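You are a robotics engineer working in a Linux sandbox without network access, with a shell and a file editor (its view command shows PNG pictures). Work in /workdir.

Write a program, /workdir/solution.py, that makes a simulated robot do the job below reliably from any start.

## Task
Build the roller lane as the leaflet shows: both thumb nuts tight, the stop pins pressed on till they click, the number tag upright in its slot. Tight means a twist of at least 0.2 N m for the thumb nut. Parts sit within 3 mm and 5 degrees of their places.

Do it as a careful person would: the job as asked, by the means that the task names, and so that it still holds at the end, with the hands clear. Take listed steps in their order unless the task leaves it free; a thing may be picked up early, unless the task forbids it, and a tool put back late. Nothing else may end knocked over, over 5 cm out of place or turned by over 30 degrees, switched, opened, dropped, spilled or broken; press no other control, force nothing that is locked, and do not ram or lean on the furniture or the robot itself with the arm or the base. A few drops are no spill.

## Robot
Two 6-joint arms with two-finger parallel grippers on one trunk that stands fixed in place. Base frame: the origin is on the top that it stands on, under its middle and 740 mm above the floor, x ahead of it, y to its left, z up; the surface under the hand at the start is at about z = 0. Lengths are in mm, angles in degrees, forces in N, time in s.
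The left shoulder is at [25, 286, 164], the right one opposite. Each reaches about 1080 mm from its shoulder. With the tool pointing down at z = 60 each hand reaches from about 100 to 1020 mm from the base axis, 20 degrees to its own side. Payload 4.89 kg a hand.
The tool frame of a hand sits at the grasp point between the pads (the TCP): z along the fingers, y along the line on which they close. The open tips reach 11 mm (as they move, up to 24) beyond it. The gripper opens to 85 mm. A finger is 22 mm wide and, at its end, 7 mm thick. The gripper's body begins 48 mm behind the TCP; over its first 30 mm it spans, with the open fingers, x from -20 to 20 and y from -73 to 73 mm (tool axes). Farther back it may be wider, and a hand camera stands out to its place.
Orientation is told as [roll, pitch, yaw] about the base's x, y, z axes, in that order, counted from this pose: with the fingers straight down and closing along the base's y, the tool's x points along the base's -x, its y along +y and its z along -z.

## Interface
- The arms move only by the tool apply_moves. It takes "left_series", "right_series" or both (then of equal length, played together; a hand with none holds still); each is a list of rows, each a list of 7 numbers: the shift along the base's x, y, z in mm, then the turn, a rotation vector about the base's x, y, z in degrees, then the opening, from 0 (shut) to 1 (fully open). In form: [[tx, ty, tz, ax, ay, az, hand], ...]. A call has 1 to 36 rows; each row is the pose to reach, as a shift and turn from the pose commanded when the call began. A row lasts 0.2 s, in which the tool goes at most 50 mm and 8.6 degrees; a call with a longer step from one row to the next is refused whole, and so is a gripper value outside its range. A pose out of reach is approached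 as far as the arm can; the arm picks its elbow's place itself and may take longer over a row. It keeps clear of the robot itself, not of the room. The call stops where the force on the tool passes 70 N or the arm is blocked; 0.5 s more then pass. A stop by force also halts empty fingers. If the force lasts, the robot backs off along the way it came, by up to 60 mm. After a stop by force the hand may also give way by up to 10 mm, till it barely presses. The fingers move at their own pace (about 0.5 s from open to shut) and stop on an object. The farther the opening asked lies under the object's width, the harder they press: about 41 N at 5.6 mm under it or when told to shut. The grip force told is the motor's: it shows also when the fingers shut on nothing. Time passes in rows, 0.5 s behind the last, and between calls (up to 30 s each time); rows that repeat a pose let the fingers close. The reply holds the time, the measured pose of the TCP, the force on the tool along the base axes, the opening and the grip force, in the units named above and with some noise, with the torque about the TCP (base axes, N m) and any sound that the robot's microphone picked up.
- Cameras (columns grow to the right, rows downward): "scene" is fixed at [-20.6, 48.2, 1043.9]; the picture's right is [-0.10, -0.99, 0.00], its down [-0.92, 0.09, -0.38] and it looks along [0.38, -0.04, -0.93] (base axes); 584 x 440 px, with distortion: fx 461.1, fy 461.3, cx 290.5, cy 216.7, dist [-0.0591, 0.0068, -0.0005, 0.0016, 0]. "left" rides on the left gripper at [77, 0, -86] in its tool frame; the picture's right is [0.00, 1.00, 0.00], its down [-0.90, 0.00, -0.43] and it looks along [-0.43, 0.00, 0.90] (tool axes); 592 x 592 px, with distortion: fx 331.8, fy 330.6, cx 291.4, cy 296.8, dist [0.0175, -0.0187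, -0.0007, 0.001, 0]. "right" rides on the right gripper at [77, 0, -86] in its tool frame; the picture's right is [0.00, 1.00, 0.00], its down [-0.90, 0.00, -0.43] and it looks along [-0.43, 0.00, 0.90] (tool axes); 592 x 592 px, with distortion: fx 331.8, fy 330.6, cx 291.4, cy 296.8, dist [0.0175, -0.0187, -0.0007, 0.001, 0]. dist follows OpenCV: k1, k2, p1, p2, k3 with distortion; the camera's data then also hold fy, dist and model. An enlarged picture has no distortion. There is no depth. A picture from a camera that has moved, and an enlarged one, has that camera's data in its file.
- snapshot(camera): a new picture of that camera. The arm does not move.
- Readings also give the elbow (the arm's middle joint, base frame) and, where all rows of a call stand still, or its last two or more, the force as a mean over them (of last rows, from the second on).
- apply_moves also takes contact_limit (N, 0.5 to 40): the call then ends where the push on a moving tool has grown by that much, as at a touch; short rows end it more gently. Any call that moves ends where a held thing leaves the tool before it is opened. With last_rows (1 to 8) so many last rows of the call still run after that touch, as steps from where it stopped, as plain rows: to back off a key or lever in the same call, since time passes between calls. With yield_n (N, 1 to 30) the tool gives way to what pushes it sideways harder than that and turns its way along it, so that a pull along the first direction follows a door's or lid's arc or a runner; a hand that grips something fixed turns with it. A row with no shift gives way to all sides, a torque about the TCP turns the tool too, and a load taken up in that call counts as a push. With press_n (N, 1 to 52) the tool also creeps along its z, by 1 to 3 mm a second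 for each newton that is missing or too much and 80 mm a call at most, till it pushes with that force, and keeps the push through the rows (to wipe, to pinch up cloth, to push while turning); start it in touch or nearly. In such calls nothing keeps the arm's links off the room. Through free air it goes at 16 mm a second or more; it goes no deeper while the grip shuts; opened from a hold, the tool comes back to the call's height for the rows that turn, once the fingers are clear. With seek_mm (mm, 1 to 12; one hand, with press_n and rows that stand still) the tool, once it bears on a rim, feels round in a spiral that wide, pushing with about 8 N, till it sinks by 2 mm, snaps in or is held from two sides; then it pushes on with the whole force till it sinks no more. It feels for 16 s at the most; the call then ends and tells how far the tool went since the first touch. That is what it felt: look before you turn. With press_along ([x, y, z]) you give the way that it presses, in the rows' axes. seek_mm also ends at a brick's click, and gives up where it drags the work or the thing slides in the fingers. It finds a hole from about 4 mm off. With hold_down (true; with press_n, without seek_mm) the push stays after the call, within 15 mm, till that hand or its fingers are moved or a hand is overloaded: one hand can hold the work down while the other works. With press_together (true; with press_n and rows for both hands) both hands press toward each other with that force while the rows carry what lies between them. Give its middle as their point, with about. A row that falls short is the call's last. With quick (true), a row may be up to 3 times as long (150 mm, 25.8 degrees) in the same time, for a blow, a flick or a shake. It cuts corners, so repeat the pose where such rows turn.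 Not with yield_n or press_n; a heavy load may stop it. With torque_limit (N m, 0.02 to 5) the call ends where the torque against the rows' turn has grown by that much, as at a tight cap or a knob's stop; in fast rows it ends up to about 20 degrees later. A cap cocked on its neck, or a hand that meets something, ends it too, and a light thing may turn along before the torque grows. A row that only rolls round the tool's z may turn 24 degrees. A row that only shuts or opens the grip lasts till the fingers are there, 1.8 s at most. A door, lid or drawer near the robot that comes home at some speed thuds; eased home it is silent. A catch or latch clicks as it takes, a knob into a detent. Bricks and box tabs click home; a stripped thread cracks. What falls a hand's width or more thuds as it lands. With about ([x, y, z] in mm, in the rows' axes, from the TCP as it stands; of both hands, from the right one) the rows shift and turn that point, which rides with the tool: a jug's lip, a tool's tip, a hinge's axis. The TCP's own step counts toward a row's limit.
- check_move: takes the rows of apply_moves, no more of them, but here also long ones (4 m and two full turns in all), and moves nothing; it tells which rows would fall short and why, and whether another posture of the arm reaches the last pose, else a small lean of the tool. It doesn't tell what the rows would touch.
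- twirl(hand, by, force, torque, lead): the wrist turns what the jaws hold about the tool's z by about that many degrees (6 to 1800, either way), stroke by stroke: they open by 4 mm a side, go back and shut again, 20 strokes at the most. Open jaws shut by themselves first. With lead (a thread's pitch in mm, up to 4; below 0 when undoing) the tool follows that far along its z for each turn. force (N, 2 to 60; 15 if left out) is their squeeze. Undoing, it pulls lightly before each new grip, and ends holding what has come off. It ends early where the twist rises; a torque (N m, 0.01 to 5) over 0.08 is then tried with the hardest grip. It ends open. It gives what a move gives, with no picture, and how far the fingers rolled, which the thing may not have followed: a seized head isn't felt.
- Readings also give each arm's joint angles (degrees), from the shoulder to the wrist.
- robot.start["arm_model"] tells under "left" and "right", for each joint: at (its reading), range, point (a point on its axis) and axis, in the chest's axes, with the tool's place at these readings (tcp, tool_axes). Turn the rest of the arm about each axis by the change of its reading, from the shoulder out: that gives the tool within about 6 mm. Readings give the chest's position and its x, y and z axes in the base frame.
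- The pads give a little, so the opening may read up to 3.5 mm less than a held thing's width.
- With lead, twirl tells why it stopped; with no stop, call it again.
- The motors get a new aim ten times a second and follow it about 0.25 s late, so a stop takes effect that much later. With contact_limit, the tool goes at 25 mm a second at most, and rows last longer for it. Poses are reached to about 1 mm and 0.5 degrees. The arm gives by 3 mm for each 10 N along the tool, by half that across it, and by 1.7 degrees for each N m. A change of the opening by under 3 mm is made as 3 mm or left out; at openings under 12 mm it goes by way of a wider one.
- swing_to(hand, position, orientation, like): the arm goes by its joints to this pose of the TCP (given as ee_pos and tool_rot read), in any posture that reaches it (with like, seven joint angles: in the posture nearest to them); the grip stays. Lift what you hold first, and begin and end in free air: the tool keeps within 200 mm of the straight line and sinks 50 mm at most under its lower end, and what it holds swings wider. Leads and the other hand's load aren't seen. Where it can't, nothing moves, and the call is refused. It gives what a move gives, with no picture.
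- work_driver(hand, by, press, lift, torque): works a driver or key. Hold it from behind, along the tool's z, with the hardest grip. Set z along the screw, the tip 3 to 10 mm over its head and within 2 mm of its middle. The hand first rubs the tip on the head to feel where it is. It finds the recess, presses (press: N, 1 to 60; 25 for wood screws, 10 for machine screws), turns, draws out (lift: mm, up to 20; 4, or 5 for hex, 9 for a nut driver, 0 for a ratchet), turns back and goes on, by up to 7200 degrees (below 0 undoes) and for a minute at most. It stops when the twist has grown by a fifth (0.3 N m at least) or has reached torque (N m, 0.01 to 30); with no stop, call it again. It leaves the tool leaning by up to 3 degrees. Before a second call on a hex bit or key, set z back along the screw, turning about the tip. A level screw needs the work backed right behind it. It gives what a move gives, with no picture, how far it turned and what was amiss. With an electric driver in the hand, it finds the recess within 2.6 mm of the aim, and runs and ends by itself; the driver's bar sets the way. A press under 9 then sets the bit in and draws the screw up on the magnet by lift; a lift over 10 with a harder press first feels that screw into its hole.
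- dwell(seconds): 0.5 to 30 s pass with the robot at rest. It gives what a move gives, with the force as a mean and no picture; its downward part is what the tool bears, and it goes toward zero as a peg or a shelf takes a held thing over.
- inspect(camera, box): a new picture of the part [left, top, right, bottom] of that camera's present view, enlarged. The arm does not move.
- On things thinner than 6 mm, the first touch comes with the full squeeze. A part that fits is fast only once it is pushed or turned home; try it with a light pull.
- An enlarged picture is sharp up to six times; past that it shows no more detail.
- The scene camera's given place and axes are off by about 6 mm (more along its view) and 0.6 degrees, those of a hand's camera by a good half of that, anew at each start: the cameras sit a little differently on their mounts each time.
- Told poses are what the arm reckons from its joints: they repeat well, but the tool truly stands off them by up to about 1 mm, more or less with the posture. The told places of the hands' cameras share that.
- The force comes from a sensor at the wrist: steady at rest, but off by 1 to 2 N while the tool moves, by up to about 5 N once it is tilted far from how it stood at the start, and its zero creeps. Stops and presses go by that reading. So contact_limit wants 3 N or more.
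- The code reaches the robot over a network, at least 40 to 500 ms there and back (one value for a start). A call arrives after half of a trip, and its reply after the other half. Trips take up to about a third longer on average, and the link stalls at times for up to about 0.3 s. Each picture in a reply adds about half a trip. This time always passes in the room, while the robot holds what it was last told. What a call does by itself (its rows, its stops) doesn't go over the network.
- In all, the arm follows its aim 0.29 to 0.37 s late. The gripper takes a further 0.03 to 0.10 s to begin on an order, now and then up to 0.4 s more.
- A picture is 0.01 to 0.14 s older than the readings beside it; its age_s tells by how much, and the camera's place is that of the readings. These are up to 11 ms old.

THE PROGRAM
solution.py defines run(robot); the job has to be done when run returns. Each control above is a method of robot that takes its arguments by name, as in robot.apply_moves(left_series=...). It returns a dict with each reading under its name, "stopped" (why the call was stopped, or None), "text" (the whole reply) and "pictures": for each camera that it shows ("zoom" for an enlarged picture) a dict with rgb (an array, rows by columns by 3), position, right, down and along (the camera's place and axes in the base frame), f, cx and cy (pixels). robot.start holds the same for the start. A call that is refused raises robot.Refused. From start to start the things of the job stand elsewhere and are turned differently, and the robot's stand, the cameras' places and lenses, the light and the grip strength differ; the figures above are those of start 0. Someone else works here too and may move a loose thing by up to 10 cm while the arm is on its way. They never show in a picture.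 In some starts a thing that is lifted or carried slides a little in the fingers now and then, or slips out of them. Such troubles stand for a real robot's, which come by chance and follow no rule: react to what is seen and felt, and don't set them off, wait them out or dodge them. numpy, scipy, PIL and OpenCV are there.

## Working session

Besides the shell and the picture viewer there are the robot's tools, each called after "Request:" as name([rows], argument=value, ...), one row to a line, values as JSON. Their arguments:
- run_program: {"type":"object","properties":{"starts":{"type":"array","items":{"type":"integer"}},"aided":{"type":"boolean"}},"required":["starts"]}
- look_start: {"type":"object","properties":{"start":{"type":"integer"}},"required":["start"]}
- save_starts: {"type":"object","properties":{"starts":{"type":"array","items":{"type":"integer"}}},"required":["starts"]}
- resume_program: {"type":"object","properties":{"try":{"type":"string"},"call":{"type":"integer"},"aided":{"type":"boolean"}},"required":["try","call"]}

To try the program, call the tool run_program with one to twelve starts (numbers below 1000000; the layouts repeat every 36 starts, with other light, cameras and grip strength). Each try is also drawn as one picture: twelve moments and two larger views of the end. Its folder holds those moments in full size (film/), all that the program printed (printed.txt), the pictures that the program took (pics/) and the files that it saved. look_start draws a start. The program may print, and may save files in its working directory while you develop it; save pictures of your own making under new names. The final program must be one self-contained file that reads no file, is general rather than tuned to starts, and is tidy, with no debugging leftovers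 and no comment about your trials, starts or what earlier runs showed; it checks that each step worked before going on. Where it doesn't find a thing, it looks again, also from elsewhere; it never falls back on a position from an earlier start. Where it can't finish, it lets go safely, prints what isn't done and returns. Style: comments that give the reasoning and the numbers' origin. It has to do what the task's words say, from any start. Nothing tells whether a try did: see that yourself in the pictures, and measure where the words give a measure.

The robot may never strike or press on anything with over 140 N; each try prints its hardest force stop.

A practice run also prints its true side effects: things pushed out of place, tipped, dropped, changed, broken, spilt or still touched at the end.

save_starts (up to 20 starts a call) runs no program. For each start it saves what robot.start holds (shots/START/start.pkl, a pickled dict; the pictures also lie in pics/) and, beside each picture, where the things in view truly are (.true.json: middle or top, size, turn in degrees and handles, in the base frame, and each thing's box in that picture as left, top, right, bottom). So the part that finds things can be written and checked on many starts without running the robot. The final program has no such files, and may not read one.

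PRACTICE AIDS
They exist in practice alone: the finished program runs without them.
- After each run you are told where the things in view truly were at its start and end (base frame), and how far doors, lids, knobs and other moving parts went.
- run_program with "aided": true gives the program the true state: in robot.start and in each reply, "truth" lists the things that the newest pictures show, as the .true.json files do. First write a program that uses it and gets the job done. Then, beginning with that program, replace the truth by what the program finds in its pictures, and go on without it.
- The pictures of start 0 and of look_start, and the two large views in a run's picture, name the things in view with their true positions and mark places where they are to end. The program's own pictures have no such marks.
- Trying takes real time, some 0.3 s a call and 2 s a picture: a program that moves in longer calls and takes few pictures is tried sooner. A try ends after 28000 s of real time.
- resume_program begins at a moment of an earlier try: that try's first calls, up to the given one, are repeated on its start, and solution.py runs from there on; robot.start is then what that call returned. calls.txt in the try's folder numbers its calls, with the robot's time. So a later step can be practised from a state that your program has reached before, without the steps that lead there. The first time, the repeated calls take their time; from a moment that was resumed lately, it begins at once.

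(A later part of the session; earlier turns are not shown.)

```bash
cd /workdir && grep -h -B3 "SHORT" runs/050_*/notes.txt | cut -c1-330; grep -n "def let_go" -B2 -A22 src/*.py; grep -n "def send" -A45 src/d_arm.py
```

```text
  [375 912s] lower proud 1.3 off [-0.01 -0.12] deg 0.4 touch 1N
   HEARD call 376 snap
  [376 916s] press_on None snap [-5.  -5.5 28.1]
   SHORT call 377 right rows 1 gap [4.1 0.5] q [ 31.3  -0.4 136.  136.1  90.    7. ] goal q [ 31.12  -1.07 135.46 134.53  89.71   6.92] 
   SHORT call 379 right rows 4 gap [9.8 0.5] q [ 31.2  -5.8 132.4 126.8  89.7   6.9] goal q [ 31.32  -6.91 131.59 125.29  89.97   7.02] 
--
  [398 956s] lower proud 1.57 off [-0.32 -0.37] deg 0.14 touch 2N
   HEARD call 399 snap
  [399 960s] press_on None snap [-7.4 -2.3 29.6]
   SHORT call 402 right rows 4 gap [10.1  0.4] q [ 32.2 -12.9 138.2 125.   89.8  -7. ] goal q [ 32.58 -13.94 137.12 123.18  90.    -6.72] 
--
  [366 948s] lower proud 1.81 off [0.25 0.23] deg 0.13 touch 2N
   HEARD call 367 snap
  [367 952s] press_on None snap [ 1.5 -3.8 27.8]
   SHORT call 370 right rows 4 gap [11.7  0.1] q [ 60.2  15.2 109.8 125.1  90.   -3.4] goal q [ 60.2   14.32 108.88 123.4   90.09  -3.4 ] 
--
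  [387 988s] lower proud 1.77 off [-0.07 -0.21] deg 0.45 touch 2N
   HEARD call 388 snap
  [388 992s] press_on None snap [ 1.  -3.8 27.9]
   SHORT call 391 right rows 4 gap [10.8  0.3] q [ 55.8  17.5 106.5 124.1  90.3   7.4] goal q [ 55.77  16.67 105.76 122.81  90.25   7.27] 
--
  [400 1132s] lower proud 1.57 off [0.27 0.04] deg 0.31 touch 2N
   HEARD call 401 snap
  [401 1136s] press_on None snap [-1.8  7.3 27.6]
   SHORT call 404 left rows 4 gap [11.8  0.4] q [ 42.2 -22.  143.  121.4  89.7  -4.5] goal q [ 42.49 -23.1  141.59 118.81  90.18  -4.31] 
--
  [423 1184s] lower proud 1.72 off [ 0.4  -0.36] deg 0.39 touch 2N
   HEARD call 424 snap
  [424 1188s] press_on None snap [-2.2  5.1 23.6]
   SHORT call 427 left rows 4 gap [9.  0.2] q [ 36.5 -16.5 140.2 123.9  90.4   4.8] goal q [ 36.46 -17.25 139.14 122.06  90.42   4.76] 
--
  [369 986s] lower proud 1.67 off [-0.03  0.22] deg 0.17 touch 1N
   HEARD call 370 snap
  [370 990s] press_on None snap [-0.3 -1.  26.4]
   SHORT call 373 right rows 4 gap [11.   0.4] q [ 55.1  19.6 103.3 123.1  89.8  -4.3] goal q [ 55.13  18.75 102.66 121.99  89.76  -4.27] 
--
  [390 1028s] lower proud 1.37 off [0.18 0.47] deg 0.17 touch 2N
   HEARD call 391 snap
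  [391 1032s] press_on None snap [-2.6 -3.8 27. ]
   SHORT call 394 right rows 4 gap [10.9  0.3] q [ 51.1  22.3  99.5 121.6  90.    6.6] goal q [ 51.13  21.55  98.71 120.36  90.01   6.63] 
--
  [360 864s] lower proud 1.21 off [-0.09  0.13] deg 0.23 touch 1N
   HEARD call 361 snap
  [361 868s] press_on None snap [-3.5 -3.9 29.6]
   SHORT call 364 right rows 4 gap [11.6  0.1] q [ 54.   15.4 109.4 125.   90.   -4.1] goal q [ 54.    14.64 108.41 123.35  89.98  -4.1 ] 
--
  [381 900s] lower proud 1.57 off [-0.26  0.49] deg 0.31 touch 0N
   HEARD call 382 snap
  [382 904s] press_on None snap [-2.6 -6.  29.5]
   SHORT call 385 right rows 4 gap [11.1  0. ] q [ 49.6  17.8 106.1 124.1  89.9   6.6] goal q [ 49.59  17.11 105.11 122.43  89.92   6.59] 
--
  [370 927s] lower proud 1.86 off [0.2  0.02] deg 0.11 touch 2N
   HEARD call 371 snap
  [371 931s] press_on None snap [-1.2 -4.8 28.7]
   SHORT call 374 right rows 4 gap [16.5  0.3] q [ 67.6  29.8  87.7 117.3  90.    6.6] goal q [ 67.67  28.67  86.76 115.42  90.1    6.67] 
--
  [391 967s] lower proud 1.68 off [0.13 0.02] deg 0.31 touch 2N
   HEARD call 392 snap
  [392 971s] press_on None snap [-1.1 -8.6 27.7]
   SHORT call 395 right rows 4 gap [14.8  0.3] q [ 74.3  30.4  95.3 135.2 119.   70.8] goal q [ 74.25  29.09  94.65 133.51 118.93  70.6 ] 
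src/k_job.py-129-                    self.arm.go(T, step=4)
src/k_job.py-130-
src/k_job.py:131:    def let_go(self, lift):
src/k_job.py-132-        arm = self.arm
src/k_job.py-133-        arm.thing.at = arm.at @ arm.held
src/k_job.py-134-        arm.set_opening(arm.grip.opening)
src/k_job.py-135-        arm.thing = None
src/k_job.py-136-        arm.go(raised(arm.aim, lift), step=20)
src/k_job.py-137-
src/k_job.py-138-    def hover(self, end):
src/k_job.py-139-        """Carry the held thing over this pose, and measure how it sits in the fingers now."""
src/k_job.py-140-        arm = self.arm
src/k_job.py-141-        self.reach(end @ inv(arm.held), lift_for(arm.thing.kind, end) + 15)
src/k_job.py-142-        if not self.holding():
src/k_job.py-143-            raise Trouble("it slipped out of the fingers")
src/k_job.py-144-        view = self.look(arm)
src/k_job.py-145-        if arm.grip.width > 6:  # a tag that is seen edge on shows too little to be measured
src/k_job.py-146-            self.in_hand(view, arm.thing)
src/k_job.py-147-        if gap(arm.held, inv(arm.grip.tool))[1] > 12:
src/k_job.py-148-            raise Trouble("it has swivelled in the fingers")
src/k_job.py-149-        return view
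src/k_job.py-150-
src/k_job.py-151-    def set_down(self, end):
src/k_job.py-152-        """Lay the held thing on the table. If it hangs askew, by 30 degrees say, the table levels it."""
src/k_job.py-153-        arm, thing = self.arm, self.arm.thing
181:    def send(self, poses, opening=None, **limits):
182-        """One call through these poses. True if the tool got to the last one unhindered."""
183-        if opening is not None:
184-            self.asked = float(np.clip(opening, 0, WIDEST))
185-        rows = [[*map(float, T[:3, 3] - self.aim[:3, 3]), *map(float, rotvec(T[:3, :3] @ self.aim[:3, :3].T)),
186-                 self.asked / WIDEST] for T in poses]
187-        self.read(self.robot.apply_moves(**{self.name + "_series": rows}, **limits))
188-        mm, degrees = gap(self.at, poses[-1])
189-        arrived = not self.stopped and mm < 4 and degrees < 2
190-        # After a stop or a row that fell short, the robot counts on from where the tool is.
191-        self.aim = poses[-1] if arrived else self.at
192-        if "left the tool" in self.stopped:
193-            raise Trouble("it slipped out of the fingers")
194-        return arrived
195-
196-    def follow(self, poses, opening=None, **limits):
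197-        # 20 rows turn by less than half a turn, so that a rotation vector still tells the way.
198-        return all(self.send(poses[k:k + 20], opening, **limits) for k in range(0, len(poses), 20))
199-
200-    def go(self, T, opening=None, step=40.0, **limits):
201-        return self.follow(straight(self.aim, T, step) + [T], opening, **limits)
202-
203-    def swing(self, postures):
204-        """Through these joint postures, as rows that are each as long as a row may be."""
205-        fine = self.links(sweep([self.q] + list(postures), 0.5))[0]
206-        rows = [self.aim]
207-        for T, following in zip(fine, fine[1:]):
208-            mm, degrees = gap(rows[-1], following)
209-            if mm > 42 or degrees > 7.5:
210-                rows.append(T)
211-        return self.follow(rows[1:] + [fine[-1]] * 2)
212-
213-    def set_opening(self, opening):
214-        self.send([self.aim], opening)
215-        self.send([self.aim] * 2)
216-
217-
218-def sweep(postures, step):
219-    """Joint angles on the way through these postures, at most step degrees apart."""
220-    legs = [np.linspace(a, b, int(np.abs(b - a).max() / step) + 2) for a, b in zip(postures, postures[1:])]
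221-    return np.vstack(legs)
222-
223-
224-def tool_axes(yaw, pitch=0.0):
225-    return rot((0, 0, yaw)) @ rot((0, pitch, 0)) @ DOWN
```

```bash
cd /workdir && sed -n 1,130p src/k_job.py; sed -n 151,212p src/k_job.py
```

```text
# ----------------------------------------------------------------------------------------------
# The job.
# ----------------------------------------------------------------------------------------------

ATTEMPTS = 12  # moves for one part; drawing a roller away from a wall takes three of them
TOUCH = 5.0  # N; the force reading is off by up to 2 N while the tool moves
SEATED = 3.0  # mm; a part that rests on a rim instead stands 6 mm or more proud
ON_STUD = 9.0  # mm; a nut takes the thread 6 mm over its seat, and the stud's tip is 12 mm over it
SLID = 9.0  # mm by which a small part may have slid between the pads unseen; it is held by 12 to 14
THREAD = 1.0  # mm a turn (M6)
SNUG = 0.1  # N m; well over the twist of a nut that runs freely
TIGHT, TIGHT_ENOUGH = 0.3, 0.24  # N m; 0.2 is asked for, and a weak grip slips at about 0.3
DOWNWARD = [0, 0, -1]


class Job(Finder):
    def __init__(self, robot):
        super().__init__(robot)
        self.planner = Planner(self.room)
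        self.faults = []  # of parts that are in their places

    def choose(self, kind, place):
        """A plan for the step, with its arm ready. Changing arms costs some time, a first use more."""
        things = [t for t in self.things if t.kind is kind]
        mapped_anew = False
        while True:
            arms = {arm: 0 if arm is self.arm else 1.5 if arm.calibrated else 3 for arm in self.arms}
            plan = self.planner.plan(things, self.frame.at @ place, arms)
            unsure = [t for t in things if not t.examined and not t.carrier]
            if plan:
                self.switch_to(plan.arm)
                if plan.arm.calibrated:
                    return plan
                self.calibrate()
            elif unsure:  # the overviews' places are off by some mm
                self.find(unsure[0])
            elif mapped_anew:
                raise Hopeless(f"no grip reaches both the {kind.name} and its place")
            else:  # what was hidden, or has been moved since, may count as being in the way
                self.room.map_out([view for places in OVERVIEWS for view in self.overviews(places)])
                self.planner.barred.clear()
                mapped_anew = True

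    def reach(self, T, height):
        """Bring the hand over this tool pose; one that it can't get over isn't planned again."""
        try:
            if gap(self.arm.at, raised(T, height))[0] > 30 or not self.arm.go(raised(T, height)):
                self.travel(self.arm, raised(T, height))
        except Trouble:
            if not self.arm.thing or self.holding():
                self.planner.barred.append((self.arm, T))
            raise

    def lower(self, T, first_touch, beyond):
        """Down till the hand touches something or is so far beyond this tool pose; returns how far
        above the pose it has stopped. It goes slowly from 10 mm before it can first touch, since
        the joints, which stick a little, take that long to fall in line."""
        arm = self.arm
        if arm.go(raised(T, first_touch + 10)):
            arm.go(raised(T, -beyond), step=2, contact_limit=TOUCH)
        return arm.at[2, 3] - T[2, 3]

    def holding(self):
        width = self.arm.grip.width
        return max(width - 3.8, width / 3) < self.arm.opening < width + 2.8  # the pads give by up to 3.5 mm

    def approach(self, plan):
        """Bring the hand over the thing and measure it; returns the tool pose to come down to."""
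        arm, thing, lift = plan.arm, plan.thing, lift_for(plan.thing.kind, plan.start)
        arm.asked = plan.grip.opening
        self.reach(plan.start @ plan.grip.tool, lift)
        thing.at = plan.start
        self.locate(self.look(arm), thing)
        if np.hypot(*gap(plan.start, thing.at)) > 18:
            raise Trouble("it has been moved")
        spare, T, arm.asked = self.planner.leeway(thing, plan.grip)
        if spare < -2:
            raise Trouble("there is too little room beside it")
        self.reach(T, lift)
        return T

    def drag(self, plan):
        """Draw the thing aside under the shut fingertips."""
        arm, thing = plan.arm, plan.thing
        T, way = self.approach(plan), pose(plan.end[:3, 3] - plan.start[:3, 3])
        if abs(self.lower(T, 1, 3)) < 2.9:
            arm.follow([arm.aim] * 3 + straight(arm.aim, way @ arm.aim, 2), press_n=TOUCH, press_along=DOWNWARD)
        else:
            self.planner.barred.append((arm, T))
        arm.go(raised(arm.aim, lift_for(thing.kind, thing.at)), step=10)
        arm.aim = arm.at  # the press has shifted the pose from which rows count
        thing.lost = True

    def pick(self, plan):
        arm, thing, grip, kind = plan.arm, plan.thing, plan.grip, plan.thing.kind
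        T, lift = self.approach(plan), lift_for(kind, plan.start)
        if self.lower(T, kind.shape.extent(thing.at[2, :3]), 0) > 2:
            self.planner.barred.append((arm, T))
            thing.lost = True
            arm.go(raised(arm.aim, lift))
            raise Trouble("the fingers didn't get down beside it")
        arm.set_opening(0)
        arm.thing, arm.grip, arm.held = thing, grip, inv(arm.at) @ thing.at
        arm.held[1, 3] -= apply(arm.held, thing.shape.middle)[1]  # the fingers centre it
        thing.carrier, thing.examined = None, False
        if not self.holding():
            opening, thing.lost = arm.opening, True
            thing.not_at += [thing.at] * (opening < 1)
            self.let_go(lift)
            raise Trouble(f"the fingers shut to {opening:.0f} mm")
        self.draw_out(thing)
        arm.go(raised(arm.aim, lift), step=20)

    def draw_out(self, thing):
        """Take a thing out from under an arm's base. There is room to lift its near end by 7 mm; a
        roller's far end has to rise by 8 degrees more to pass over the tray's wall."""
        axis = apply(thing.at, thing.shape.middle + np.outer(np.linspace(-1, 1, 41), EY * thing.shape.high))
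        for arm in self.arms:
            near = axis[norm((axis - arm.base)[:, :2]).argmin()]
            out = (near - arm.base) * (1, 1, 0)
            short = BASE_RADIUS + 4 + thing.shape.high[0] * norm(np.cross(unit(out), thing.at[:3, 1])) - norm(out)
            if short > 0:
                lifted = shift(*2 * unit(out) + 7 * EZ) @ self.arm.aim
                lean = np.cross(unit(out), EZ) * (8 if thing.shape is ROLLER.shape else 0)
                tilted = pose(near) @ turn(*lean) @ pose(-near) @ lifted
                for T in (lifted, tilted, shift(*short * unit(out)) @ tilted):
                    self.arm.go(T, step=4)

    def set_down(self, end):
        """Lay the held thing on the table. If it hangs askew, by 30 degrees say, the table levels it."""
        arm, thing = self.arm, self.arm.thing
        droop = thing.shape.high[1] / 2
        T, lift = end @ arm.grip.tool, lift_for(thing.kind, end) + droop
        self.reach(T, lift)
        self.lower(T, droop + 10, 5)
        self.let_go(lift)
        thing.at = end

    def feel_height(self, view, place):
        """Seen from above, a nut or pin that has slid up or down between the pads looks like one that
        has slid sideways. So it is first set on the tip of its stud or post, 5 mm beside its hole
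        along the closing line, on which it can't have slid. The picture tells the rest."""
        arm, thing = self.arm, self.arm.thing
        over, sight = arm.aim, thing.middle - view.eye
        in_tool = inv(arm.at)
        T = raised(self.frame.at @ place, thing.kind.entry) @ inv(arm.held) @ shift(y=5)
        slid = self.lower(T, SLID, SLID)
        if 1.5 < abs(slid) < SLID - 0.5:  # the touch is good to 1 mm
            arm.held = in_tool @ pose(sight * slid / -sight[2]) @ thing.at
        arm.go(over, step=20)

    def insert(self, place):
        """Lower the held part into its place in the frame, as far as it goes without force."""
        arm, kind = self.arm, self.arm.thing.kind
        seated = {NUT: ON_STUD, PIN: PIN.entry / 2, TAG: SLID}.get(kind, SEATED)
        unseen = SLID if kind is TAG else 0
        height = lift_for(kind, place) + 15
        # One picture gives both the part and its place, so the camera's errors mostly cancel. What
        # is left of them lies along the part's length, so further tries go a little to either side.
        for aside in (0, 0, 1, -1):
            view = self.hover(self.frame.at @ place)
            self.locate_frame(view)
            if kind.round:
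                self.feel_height(view, place)
            T = self.frame.at @ place @ shift(y=aside) @ inv(arm.held)
            self.reach(T, height)
            proud = self.lower(T, kind.entry + unseen, 4)
            if seated < proud < kind.entry + unseen + 2:  # on a rim, or on the tip of a stud or post
                arm.send([arm.aim] * 3, press_n=8, seek_mm=3, press_along=DOWNWARD)
                proud = arm.at[2, 3] - T[2, 3]
            if proud < seated and self.holding():
                return
            arm.go(raised(arm.aim, height - proud), step=20)
        self.planner.barred.append((arm, T))
        raise Trouble(f"it stops {proud:.0f} mm above its place")

    def press_on(self):
        """Push the held pin down till it clicks; push fits take 24 N at the most."""
        arm = self.arm
        for force in (28, 40):
            arm.send([arm.aim] * 15, press_n=force, press_along=DOWNWARD)
            if "snap" in arm.heard or "click" in arm.heard:
                break
        else:  # without a click, only a light pull tells whether it is fast
            if arm.go(raised(arm.aim, PIN.entry + 5), step=1, contact_limit=TOUCH):
                arm.go(raised(arm.aim, 25))
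                raise Trouble("it doesn't click")
        arm.thing.loose = False

    def screw_on(self, stroke):
```

Request:
run_program(starts=[144,148,150,151,152,153])

```text
start 144: the program ran to its end; ended at 1155 s after 447 calls; force stops 0; side effects: none; picture: runs/051_start144/film.png
truly, at the start (base frame, mm): lane frame middle [250.0, -63.0, 33.0], turned -88.0 degrees; tag reader middle [83.0, 128.0, 8.0], turned -38.0 degrees; lane roller middle [245.0, -309.0, 24.0], turned -63.0 degrees; brake roller middle [320.0, -459.0, 24.0], turned -63.0 degrees; lane roller middle [264.0, -346.0, 24.0], turned -63.0 degrees; lane roller middle [282.0, -384.0, 24.0], turned -63.0 degrees; lane roller middle [301.0, -421.0, 24.0], turned -63.0 degrees; lane roller middle [339.0, -496.0, 24.0], turned -63.0 degrees; guide rail middle [376.0, 35.0, 7.0], turned -90.0 degrees; guide rail middle [411.0, -4.0, 7.0], turned -90.0 degrees; stop bar middle [454.0, 244.0, 6.0], turned -116.0 degrees; number tag middle [267.0, 175.0, 24.0], turned -2.0 degrees; thumb nut middle [407.0, 332.0, 9.0], turned -124.0 degrees; thumb nut middle [341.0, 269.0, 9.0], turned 39.0 degrees; stop pin middle [334.0, 167.0, 11.0], turned 50.0 degrees; leaflet middle [563.0, -129.0, 133.0], turned -91.0 degrees
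truly, at the end (base frame, mm): lane frame middle [250.0, -63.0, 33.0], turned -88.0 degrees; tag reader middle [250.0, -91.0, 15.0], turned -88.0 degrees; lane roller middle [253.0, -113.0, 35.0], turned 92.0 degrees; brake roller middle [249.0, -22.0, 35.0], turned -88.0 degrees; lane roller middle [251.0, -67.0, 35.0], turned -88.0 degrees; lane roller middle [253.0, -160.0, 35.0], turned -88.0 degrees; lane roller middle [254.0, -206.0, 35.0], turned -88.0 degrees; lane roller middle [247.0, 24.0, 35.0], turned -88.0 degrees; guide rail middle [187.0, -93.0, 47.0], turned -88.0 degrees; guide rail middle [315.0, -89.0, 47.0], turned -88.0 degrees; stop bar middle [245.0, 67.0, 36.0], turned -87.0 degrees; number tag middle [244.0, 103.0, 34.0], turned 2.0 degrees; thumb nut middle [314.0, -89.0, 62.0], turned -117.0 degrees; stop pin middle [271.0, 68.0, 53.0], turned 83.0 degrees; thumb nut middle [187.0, -93.0, 62.0], turned 59.0 degrees; stop pin middle [219.0, 66.0, 53.0], turned 48.0 degrees
The lane is built.

start 148: the program ran to its end; ended at 1658 s after 581 calls; force stops 0; side effects: none; picture: runs/051_start148/film.png
truly, at the start (base frame, mm): lane frame middle [161.0, -232.0, 33.0], turned 160.0 degrees; tag reader middle [185.0, -48.0, 8.0], turned -10.0 degrees; lane roller middle [389.0, -446.0, 24.0], turned -115.0 degrees; brake roller middle [319.0, -599.0, 24.0], turned -115.0 degrees; lane roller middle [372.0, -485.0, 24.0], turned -115.0 degrees; lane roller middle [354.0, -523.0, 24.0], turned -115.0 degrees; lane roller middle [337.0, -561.0, 24.0], turned -115.0 degrees; lane roller middle [302.0, -637.0, 24.0], turned -115.0 degrees; guide rail middle [415.0, -233.0, 7.0], turned -85.0 degrees; guide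 rail middle [467.0, -221.0, 7.0], turned -95.0 degrees; stop bar middle [262.0, 185.0, 6.0], turned -50.0 degrees; number tag middle [375.0, 70.0, 24.0], turned 27.0 degrees; thumb nut middle [285.0, 110.0, 9.0], turned -167.0 degrees; stop pin middle [452.0, 30.0, 11.0], turned 96.0 degrees; thumb nut middle [524.0, 45.0, 9.0], turned -156.0 degrees; stop pin middle [392.0, 134.0, 11.0], turned 81.0 degrees
truly, at the end (base frame, mm): lane frame middle [161.0, -231.0, 33.0], turned 160.0 degrees; tag reader middle [135.0, -222.0, 15.0], turned 160.0 degrees; lane roller middle [157.0, -229.0, 35.0], turned -20.0 degrees; brake roller middle [201.0, -244.0, 35.0], turned -20.0 degrees; lane roller middle [27.0, -182.0, 35.0], turned -20.0 degrees; lane roller middle [70.0, -198.0, 35.0], turned -20.0 degrees; lane roller middle [113.0, -214.0, 35.0], turned -20.0 degrees; lane roller middle [244.0, -261.0, 35.0], turned -20.0 degrees; guide rail middle [114.0, -282.0, 47.0], turned -20.0 degrees; guide rail middle [157.0, -161.0, 47.0], turned 160.0 degrees; stop bar middle [284.0, -276.0, 36.0], turned 159.0 degrees; number tag middle [318.0, -287.0, 34.0], turned -110.0 degrees; thumb nut middle [157.0, -161.0, 62.0], turned -163.0 degrees; stop pin middle [254.0, -289.0, 40.0], turned 74.0 degrees; thumb nut middle [113.0, -281.0, 62.0], turned 151.0 degrees; stop pin middle [293.0, -251.0, 53.0], turned 47.0 degrees
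stop pin: the fingers shut to 0 mm
stop pin: it stops 15 mm above its place
The lane is built.

start 150: the program ran to its end; ended at 1149 s after 410 calls; force stops 0; side effects: none; picture: runs/051_start150/film.png
truly, at the start (base frame, mm): lane frame middle [222.0, -10.0, 33.0], turned -106.0 degrees; tag reader middle [397.0, 263.0, 8.0], turned 171.0 degrees; lane roller middle [289.0, -255.0, 24.0], turned -86.0 degrees; brake roller middle [300.0, -423.0, 24.0], turned -86.0 degrees; lane roller middle [291.0, -297.0, 24.0], turned -86.0 degrees; lane roller middle [294.0, -339.0, 24.0], turned -86.0 degrees; lane roller middle [297.0, -381.0, 24.0], turned -86.0 degrees; lane roller middle [302.0, -465.0, 24.0], turned -86.0 degrees; guide rail middle [392.0, -46.0, 7.0], turned 100.0 degrees; guide rail middle [456.0, 33.0, 7.0], turned -85.0 degrees; stop bar middle [409.0, 373.0, 6.0], turned 25.0 degrees; number tag middle [325.0, 226.0, 24.0], turned -3.0 degrees; thumb nut middle [265.0, 336.0, 9.0], turned -9.0 degrees; stop pin middle [331.0, 423.0, 11.0], turned 104.0 degrees; thumb nut middle [273.0, 425.0, 9.0], turned -2.0 degrees; stop pin middle [483.0, 290.0, 11.0], turned -3.0 degrees
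truly, at the end (base frame, mm): lane frame middle [222.0, -10.0, 33.0], turned -106.0 degrees; tag reader middle [214.0, -37.0, 15.0], turned 74.0 degrees; lane roller middle [208.0, -59.0, 35.0], turned -106.0 degrees; lane roller middle [196.0, -103.0, 35.0], turned -106.0 degrees; lane roller middle [183.0, -147.0, 35.0], turned -106.0 degrees; guide rail middle [276.0, -54.0, 47.0], turned 74.0 degrees; guide rail middle [152.0, -19.0, 47.0], turned -106.0 degrees; number tag middle [267.0, 150.0, 34.0], turned -16.0 degrees; thumb nut middle [153.0, -19.0, 62.0], turned 27.0 degrees; stop pin middle [232.0, 122.0, 53.0], turned 103.0 degrees; thumb nut middle [276.0, -54.0, 62.0], turned -67.0 degrees; stop pin middle [282.0, 108.0, 53.0], turned 10.0 degrees
The lane is built.

start 151: the program ran to its end; ended at 1001 s after 418 calls; force stops 0; side effects: none; picture: runs/051_start151/film.png
truly, at the start (base frame, mm): lane frame middle [327.0, 95.0, 33.0], turned -89.0 degrees; tag reader middle [335.0, 483.0, 8.0], turned 170.0 degrees; lane roller middle [280.0, -210.0, 24.0], turned -60.0 degrees; brake roller middle [364.0, -356.0, 24.0], turned -60.0 degrees; lane roller middle [301.0, -247.0, 24.0], turned -60.0 degrees; lane roller middle [322.0, -283.0, 24.0], turned -60.0 degrees; lane roller middle [343.0, -320.0, 24.0], turned -60.0 degrees; lane roller middle [385.0, -392.0, 24.0], turned -60.0 degrees; guide rail middle [500.0, 367.0, 7.0], turned -91.0 degrees; guide rail middle [472.0, 31.0, 7.0], turned 90.0 degrees; stop bar middle [410.0, 368.0, 6.0], turned -88.0 degrees; number tag middle [308.0, 356.0, 24.0], turned 21.0 degrees; thumb nut middle [125.0, 145.0, 9.0], turned -58.0 degrees; stop pin middle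 [472.0, 194.0, 11.0], turned -23.0 degrees; thumb nut middle [111.0, 258.0, 9.0], turned 4.0 degrees; stop pin middle [398.0, 509.0, 11.0], turned -53.0 degrees
truly, at the end (base frame, mm): lane frame middle [326.0, 94.0, 33.0], turned -89.0 degrees; tag reader middle [327.0, 67.0, 15.0], turned 91.0 degrees; lane roller middle [326.0, 90.0, 35.0], turned -89.0 degrees; brake roller middle [326.0, 135.0, 35.0], turned -89.0 degrees; lane roller middle [327.0, 44.0, 35.0], turned -89.0 degrees; lane roller middle [328.0, -2.0, 35.0], turned -89.0 degrees; lane roller middle [328.0, -48.0, 35.0], turned -89.0 degrees; lane roller middle [325.0, 182.0, 35.0], turned -89.0 degrees; guide rail middle [391.0, 68.0, 47.0], turned -89.0 degrees; guide rail middle [263.0, 66.0, 47.0], turned 91.0 degrees; stop bar middle [324.0, 224.0, 36.0], turned -89.0 degrees; number tag middle [323.0, 260.0, 34.0], turned 1.0 degrees; thumb nut middle [391.0, 68.0, 62.0], turned -53.0 degrees; stop pin middle [298.0, 224.0, 53.0], turned -6.0 degrees; thumb nut middle [263.0, 66.0, 62.0], turned 16.0 degrees; stop pin middle [350.0, 225.0, 53.0], turned -94.0 degrees
The lane is built.

start 152: the program ran to its end; ended at 1340 s after 581 calls; force stops 0; side effects: none; picture: runs/051_start152/film.png
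truly, at the start (base frame, mm): lane frame middle [273.0, 79.0, 33.0], turned -87.0 degrees; tag reader middle [174.0, 460.0, 8.0], turned -166.0 degrees; lane roller middle [348.0, -161.0, 24.0], turned -80.0 degrees; brake roller middle [377.0, -326.0, 24.0], turned -80.0 degrees; lane roller middle [355.0, -202.0, 24.0], turned -80.0 degrees; lane roller middle [363.0, -244.0, 24.0], turned -80.0 degrees; lane roller middle [370.0, -285.0, 24.0], turned -80.0 degrees; lane roller middle [385.0, -368.0, 24.0], turned -80.0 degrees; guide rail middle [406.0, 134.0, 7.0], turned 85.0 degrees; guide rail middle [455.0, 163.0, 7.0], turned -94.0 degrees; stop bar middle [462.0, 466.0, 6.0], turned -145.0 degrees; number tag middle [226.0, 380.0, 24.0], turned -13.0 degrees; thumb nut middle [330.0, 413.0, 9.0], turned 176.0 degrees; thumb nut middle [345.0, 520.0, 9.0], turned 109.0 degrees; stop pin middle [368.0, 359.0, 11.0], turned 68.0 degrees; leaflet middle [583.0, 92.0, 133.0], turned -90.0 degrees
truly, at the end (base frame, mm): lane frame middle [272.0, 79.0, 33.0], turned -88.0 degrees; tag reader middle [274.0, 52.0, 15.0], turned 93.0 degrees; lane roller middle [273.0, 75.0, 35.0], turned -88.0 degrees; brake roller middle [271.0, 121.0, 35.0], turned -88.0 degrees; lane roller middle [275.0, 29.0, 35.0], turned -88.0 degrees; lane roller middle [277.0, -17.0, 35.0], turned -87.0 degrees; lane roller middle [279.0, -62.0, 35.0], turned -88.0 degrees; lane roller middle [269.0, 167.0, 35.0], turned -88.0 degrees; guide rail middle [210.0, 49.0, 47.0], turned 92.0 degrees; guide rail middle [338.0, 55.0, 47.0], turned -88.0 degrees; stop bar middle [267.0, 210.0, 36.0], turned -86.0 degrees; number tag middle [265.0, 245.0, 34.0], turned -178.0 degrees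; thumb nut middle [338.0, 55.0, 62.0], turned 144.0 degrees; stop pin middle [293.0, 211.0, 53.0], turned 129.0 degrees; thumb nut middle [210.0, 49.0, 62.0], turned 52.0 degrees; stop pin middle [241.0, 209.0, 53.0], turned 30.0 degrees
The lane is built.

start 153: the program ran to its end; ended at 1190 s after 402 calls; force stops 0; side effects: none; picture: runs/051_start153/film.png
truly, at the start (base frame, mm): lane frame middle [232.0, -2.0, 33.0], turned 83.0 degrees; tag reader middle [420.0, 339.0, 8.0], turned 19.0 degrees; lane roller middle [385.0, -274.0, 24.0], turned -80.0 degrees; brake roller middle [414.0, -439.0, 24.0], turned -80.0 degrees; lane roller middle [393.0, -315.0, 24.0], turned -80.0 degrees; lane roller middle [400.0, -356.0, 24.0], turned -80.0 degrees; lane roller middle [407.0, -398.0, 24.0], turned -80.0 degrees; lane roller middle [421.0, -481.0, 24.0], turned -80.0 degrees; guide rail middle [374.0, -26.0, 7.0], turned 84.0 degrees; guide rail middle [461.0, 99.0, 7.0], turned -88.0 degrees; stop bar middle [158.0, 263.0, 6.0], turned -179.0 degrees; number tag middle [262.0, 232.0, 24.0], turned -14.0 degrees; thumb nut middle [259.0, 384.0, 9.0], turned 139.0 degrees; stop pin middle [583.0, 344.0, 11.0], turned 171.0 degrees; thumb nut middle [326.0, 323.0, 9.0], turned 175.0 degrees; stop pin middle [322.0, 259.0, 11.0], turned -118.0 degrees
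truly, at the end (base frame, mm): lane frame middle [230.0, -2.0, 33.0], turned 84.0 degrees; tag reader middle [233.0, 25.0, 15.0], turned -97.0 degrees; lane roller middle [230.0, 3.0, 35.0], turned -96.0 degrees; brake roller middle [225.0, -43.0, 35.0], turned -96.0 degrees; lane roller middle [236.0, 48.0, 35.0], turned -96.0 degrees; lane roller middle [241.0, 94.0, 35.0], turned -97.0 degrees; lane roller middle [247.0, 139.0, 35.0], turned -96.0 degrees; lane roller middle [221.0, -89.0, 35.0], turned -96.0 degrees; guide rail middle [296.0, 18.0, 47.0], turned 84.0 degrees; guide rail middle [169.0, 32.0, 47.0], turned -96.0 degrees; stop bar middle [215.0, -131.0, 36.0], turned 84.0 degrees; number tag middle [211.0, -167.0, 34.0], turned -6.0 degrees; thumb nut middle [170.0, 32.0, 62.0], turned 178.0 degrees; stop pin middle [190.0, -129.0, 53.0], turned 165.0 degrees; thumb nut middle [297.0, 18.0, 62.0], turned -164.0 degrees; stop pin middle [241.0, -135.0, 53.0], turned -135.0 degrees
The lane is built.
```

```bash
cd /workdir && grep -n "===== stop pin" runs/051_start148/notes.txt; grep -v "TW " runs/051_start148/notes.txt | awk '/===== stop bar/{f=1} f' | cut -c1-200
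```

```text
152:  [377 1075s] choose ===== stop pin left cost 2.46 tilt 0  
157:  [395 1115s] choose ===== stop pin left cost 2.48 tilt 0  
171:  [416 1166s] choose ===== stop pin left cost 4.75 tilt 45  TABLE [ 400. -120.    8.]
177:  [430 1206s] choose ===== stop pin left cost 4.8 tilt 45  TABLE [400. -40.   0.]
183:  [444 1244s] choose ===== stop pin left cost 2.47 tilt 0  
218:  [498 1409s] choose ===== stop pin left cost 2.49 tilt 0  
  [359 1035s] choose ===== stop bar left cost 4.13 tilt 0  
  [361 1041s] locate #57 stop bar [0.97, 0.97, 0.97] 
  [364 1049s] lower proud 0.22 off [-0.01  0.18] deg 0.5 
  [367 1054s] pick opening 22.1 grip 40.2
  [370 1060s] in_hand #58 [0.91, 0.91, 0.91] [-0.19  1.27 -0.41 -0.06 -0.1  -0.14] 
  [370 1060s] locate_frame [0.57, 0.57] [ 137.   -221.15    0.  ] 159.58
  [373 1070s] lower proud 0.05 off [-0.31 -0.13] deg 0.78 touch 0N
  [377 1075s] locate_frame [0.52, 0.52] [ 136.91 -221.13    0.02] 159.55
  [377 1075s] put #59 [(0.95, array([-0. ,  0.6, -0.3,  0.8])), (0.95, array([-0. ,  0.6, -0.3,  0.8]))]
  [377 1075s] choose ===== stop pin left cost 2.46 tilt 0  
  [379 1080s] locate #60 stop pin [0.1, 0.85, 0.85] 
  [382 1088s] lower proud 0.01 off [0.39 0.46] deg 0.32 
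  [387 1096s] pick TROUBLE the fingers shut to 0 mm
  [395 1115s] EXAM #63 stop pin q 1.1 [356.5   4.2   6.8] [ 0.02  0.01 -1.  ] cpu 7
  [395 1115s] choose ===== stop pin left cost 2.48 tilt 0  
  [397 1126s] locate #64 stop pin [0.85, 0.85, 0.85] 
  [400 1134s] lower proud -0.0 off [0.04 0.53] deg 0.3 
  [403 1139s] pick opening 15.5 grip 40.3
  [405 1143s] in_hand #65 [0.67, 0.67, 0.67] [ 0.28  0.42 -0.07  0.01  0.    0.3 ] 
  [405 1143s] locate_frame [0.55, 0.55] [ 136.64 -221.36   -0.1 ] 159.56
  [407 1149s] lower proud -0.3 off [0.39 0.13] deg 0.36 touch 1N
  [408 1150s] feel_height [ 0.28  0.42 -0.07  0.01  0.    0.3 ]
  [411 1157s] lower proud 1.3 off [0.05 0.09] deg 0.32 touch 1N
   HEARD call 412 snap
  [412 1161s] press_on None snap [-3.3  7.5 27.2]
   SHORT call 415 left rows 4 gap [14.3  0.1] q [ 59.8  34.4  79.8 114.4  89.7  -5.9] goal q [ 59.83  33.67  78.79 112.52  89.69  -5.87] 
  [416 1166s] locate_frame [0.56, 0.56] [ 136.68 -221.76   -0.16] 159.59
  [416 1166s] put #66 [(0.56, array([130.1, -93.3, -42. , -45. ])), (0.56, array([130.1, -93.3, -42. , -45. ]))]
  [416 1166s] choose ===== stop pin left cost 4.75 tilt 45  TABLE [ 400. -120.    8.]
  [418 1178s] locate #67 stop pin [0.74, 0.74, 0.74] 
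  [421 1186s] lower proud -0.0 off [0.1  0.34] deg 0.08 
  [424 1191s] pick opening 16.0 grip 40.3
  [427 1202s] lower proud 1.51 off [ 0.4  -0.02] deg 0.15 touch -4N
  [430 1206s] set_down [ 400. -120.    8.]
  [430 1206s] choose ===== stop pin left cost 4.8 tilt 45  TABLE [400. -40.   0.]
  [432 1217s] locate #68 stop pin [0.26, 0.61, 0.61] 
  [435 1224s] lower proud -0.52 off [-0.42 -0.38] deg 0.27 
  [438 1229s] pick opening 15.1 grip 39.6
  [441 1239s] lower proud 2.21 off [-0.38 -0.  ] deg 0.08 touch 1N
  [444 1244s] set_down [400. -40.   0.]
  [444 1244s] choose ===== stop pin left cost 2.47 tilt 0  
  [446 1248s] locate #69 stop pin [0.37, 0.83, 0.83] 
  [449 1256s] lower proud -0.09 off [0.02 0.28] deg 0.3 
  [452 1260s] pick opening 16.0 grip 39.0
  [454 1263s] in_hand #70 [0.58, 0.62, 0.56] [-0.16  1.09  0.24  0.1   0.19 -0.2 ] 
  [454 1263s] locate_frame [0.69, 0.69] [ 136.98 -222.41   -0.08] 159.77
  [456 1269s] lower proud 0.4 off [ 0.32 -0.08] deg 0.3 touch 1N
  [457 1271s] feel_height [-0.16  1.09  0.24  0.1   0.19 -0.2 ]
  [460 1276s] lower proud 14.49 off [-0.05  0.03] deg 0.26 touch 1N
   SEEK call 461 ['the left tool went since the first touch: [0.7, -3.1, 0.0]']
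   SHORT call 462 left rows 3 gap [5.8 0.3] q [ 63.2  40.   68.7 108.3  89.8  -1.4] goal q [ 62.98  39.37  69.22 108.28  89.71  -1.92] 
  [464 1296s] in_hand #71 [0.57, 0.58, 0.55] [ 0.1   0.95  0.35  0.15  0.2  -0.2 ] 
  [464 1296s] locate_frame [0.69, 0.69] [ 136.91 -222.41   -0.07] 159.78
  [466 1302s] lower proud 0.5 off [0.46 0.03] deg 0.2 touch 1N
  [467 1304s] feel_height [ 0.1   0.95  0.35  0.15  0.2  -0.2 ]
  [470 1309s] lower proud 14.28 off [-0.3   0.04] deg 0.26 touch 1N
   SEEK call 471 ['the left tool went since the first touch: [0.1, -3.0, 0.0]']
   SHORT call 472 left rows 3 gap [4.4 0.3] q [ 63.2  39.7  69.2 108.8  90.   -1.7] goal q [ 63.01  39.45  69.13 108.17  89.81  -2.09] 
  [474 1330s] in_hand #72 [0.58, 0.58, 0.58] [ 0.11  0.46  0.46  0.18  0.2  -0.2 ] 
  [474 1330s] locate_frame [0.7, 0.7] [ 136.8  -222.31   -0.22] 159.82
  [476 1336s] lower proud 0.77 off [-0.   -0.51] deg 0.34 touch 1N
  [477 1337s] feel_height [ 0.11  0.46  0.46  0.18  0.2  -0.2 ]
  [480 1342s] lower proud 14.75 off [0.21 0.31] deg 0.23 touch 1N
   SEEK call 481 ['the left tool went since the first touch: [0.5, -2.8, 0.0]']
   SHORT call 482 left rows 3 gap [5.3 0.2] q [ 63.1  40.   68.8 108.7  89.7  -1.6] goal q [ 62.93  39.57  68.98 108.24  89.71  -1.87] 
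  [484 1363s] in_hand #73 [0.57, 0.59, 0.56] [ 0.21  0.92  0.59  0.19  0.21 -0.2 ] 
  [484 1363s] locate_frame [0.69, 0.69] [ 136.93 -222.52   -0.06] 159.78
  [486 1369s] lower proud 0.74 off [0.31 0.23] deg 0.32 touch 1N
  [487 1371s] feel_height [ 0.21  0.92  0.59  0.19  0.21 -0.2 ]
  [490 1376s] lower proud 14.52 off [0.56 0.03] deg 0.15 touch 1N
   SEEK call 491 ['the left tool went since the first touch: [-0.3, -3.3, 0.0]']
   SHORT call 492 left rows 3 gap [4.5 0.4] q [ 63.2  39.7  69.3 108.9  89.9  -2.2] goal q [ 62.9   39.23  69.65 108.77  89.7   -2.2 ] 
  [492 1395s] put TROUBLE it stops 15 mm above its place
  [495 1404s] lower proud 0.27 off [ 0.3 -0.3] deg 0.37 touch -0N
  [498 1409s] set_down [400. -40.   0.]
  [498 1409s] choose ===== stop pin left cost 2.49 tilt 0  
  [500 1411s] locate #74 stop pin [0.18, 0.83, 0.83] 
  [503 1420s] lower proud -0.41 off [-0.24 -0.21] deg 0.25 
  [506 1424s] pick opening 16.0 grip 40.1
  [508 1427s] in_hand #75 [0.58, 0.58, 0.58] [ 0.39  0.71  0.52 -0.26 -0.11 -0.1 ] 
  [508 1427s] locate_frame [0.64, 0.64] [ 136.79 -222.59   -0.05] 159.8
  [510 1433s] lower proud 0.14 off [ 0.46 -0.21] deg 0.32 touch 0N
  [511 1435s] feel_height [ 0.39  0.71  0.52 -0.26 -0.11 -0.1 ]
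  [514 1440s] lower proud 14.15 off [-0.5  -0.41] deg 0.44 touch 1N
   SEEK call 515 ['the left tool went since the first touch: [2.9, 0.2, -0.1]']
   SHORT call 516 left rows 3 gap [5.8 0.1] q [ 63.1  39.5  69.9 109.6  90.6  12.7] goal q [ 63.29  39.34  69.42 108.84  90.53  12.99] 
  [518 1460s] in_hand #76 [0.62, 0.59, 0.59] [ 0.32  0.41  0.65 -0.27 -0.11 -0.1 ] 
  [518 1460s] locate_frame [0.63, 0.63] [ 136.88 -222.55   -0.29] 159.8
  [520 1467s] lower proud 0.39 off [ 0.43 -0.61] deg 0.28 touch 1N
  [521 1468s] feel_height [ 0.32  0.41  0.65 -0.27 -0.11 -0.1 ]
  [524 1473s] lower proud 14.4 off [-0.24  0.1 ] deg 0.23 touch 1N
   SEEK call 525 ['the left tool went since the first touch: [2.7, -0.1, -0.1]']
   SHORT call 526 left rows 3 gap [5.3 0.3] q [ 62.9  39.5  69.9 109.5  90.2  12.8] goal q [ 63.1   39.19  69.81 109.29  90.07  12.8 ] 
  [528 1494s] in_hand #77 [0.59, 0.58, 0.58] [ 0.41  0.18  0.75 -0.3  -0.11 -0.1 ] 
  [528 1494s] locate_frame [0.65, 0.65] [ 136.68 -222.45   -0.16] 159.81
  [530 1500s] lower proud 0.27 off [ 0.1  -0.72] deg 0.45 touch 0N
  [531 1501s] feel_height [ 0.41  0.18  0.75 -0.3  -0.11 -0.1 ]
  [534 1507s] lower proud 14.28 off [0.5  0.26] deg 0.14 touch 0N
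   SEEK call 535 ['the left tool went since the first touch: [2.6, 0.1, -0.1]']
   SHORT call 536 left rows 3 gap [5.5 0.2] q [ 62.8  39.6  69.7 109.4  90.1  12.5] goal q [ 63.08  39.41  69.38 108.94  90.24  12.98] 
  [538 1527s] in_hand #78 [0.58, 0.57, 0.56] [ 0.42  0.26  0.87 -0.33 -0.11 -0.1 ] 
  [538 1527s] locate_frame [0.65, 0.65] [ 136.7  -222.43   -0.16] 159.81
  [540 1533s] lower proud 0.29 off [ 0.04 -0.52] deg 0.33 touch 1N
  [541 1535s] feel_height [ 0.42  0.26  0.87 -0.33 -0.11 -0.1 ]
  [544 1540s] lower proud 14.3 off [0.01 0.02] deg 0.45 touch 1N
   STOP call 545 stopped in row 3 (left hand): it sank and bears again, or is held from two sides; the comm [269.1, -295.3, 71.8]
   SEEK call 545 ['the left tool went since the first touch: [-6.3, 4.9, -13.6]', 'stopped in row 3 (left hand): it sank and bears again, or is held from two sides; the commanded pose is now the measu
  [548 1564s] press_on None  [ 0.5 -1.7  1.9]
  [552 1568s] locate_frame [0.61, 0.61] [ 136.87 -222.27   -0.03] 159.68
  [552 1568s] put #79 [(0.61, array([  56.5, -149.8,  -42. ,  -60. ])), (0.61, array([  56.5, -149.8,  -42. ,  -60. ]))]
  [552 1568s] choose ===== number tag left cost 1.84 tilt 0  
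  [554 1573s] locate #80 tag holder [0.69, 0.67, 0.67] 
  [554 1573s] locate #80 number tag [0.73, 0.73, 0.73] 
  [558 1584s] lower proud -1.41 off [0.3  0.05] deg 0.39 
  [561 1589s] pick opening 4.0 grip 36.0
  [564 1595s] locate_frame [0.53, 0.53] [ 137.06 -221.59   -0.13] 159.56
  [567 1603s] lower proud 14.11 off [-0.21 -0.03] deg 0.45 touch 0N
   STOP call 568 stopped in row 3 (left hand): it sank and bears again, or is held from two sides; the comm [318.9, -287.2, 60.7]
   SEEK call 568 ['the left tool went since the first touch: [0.5, 2.2, -14.0]', 'stopped in row 3 (left hand): it sank and bears again, or is held from two sides; the commanded pose is now the measur
  [572 1613s] locate_frame [0.54, 0.54] [ 136.91 -221.69   -0.17] 159.55
  [572 1613s] put #82 [(0.54, array([194.,  -0., -16.,  -0.])), (0.54, array([194.,  -0., -16.,  -0.]))]
  [579 1630s] EXAM #85 number tag q 1.18 [ 319.  -289.2   33.3] [ 0. -0.  1.] cpu 18
cpu 168.34
```

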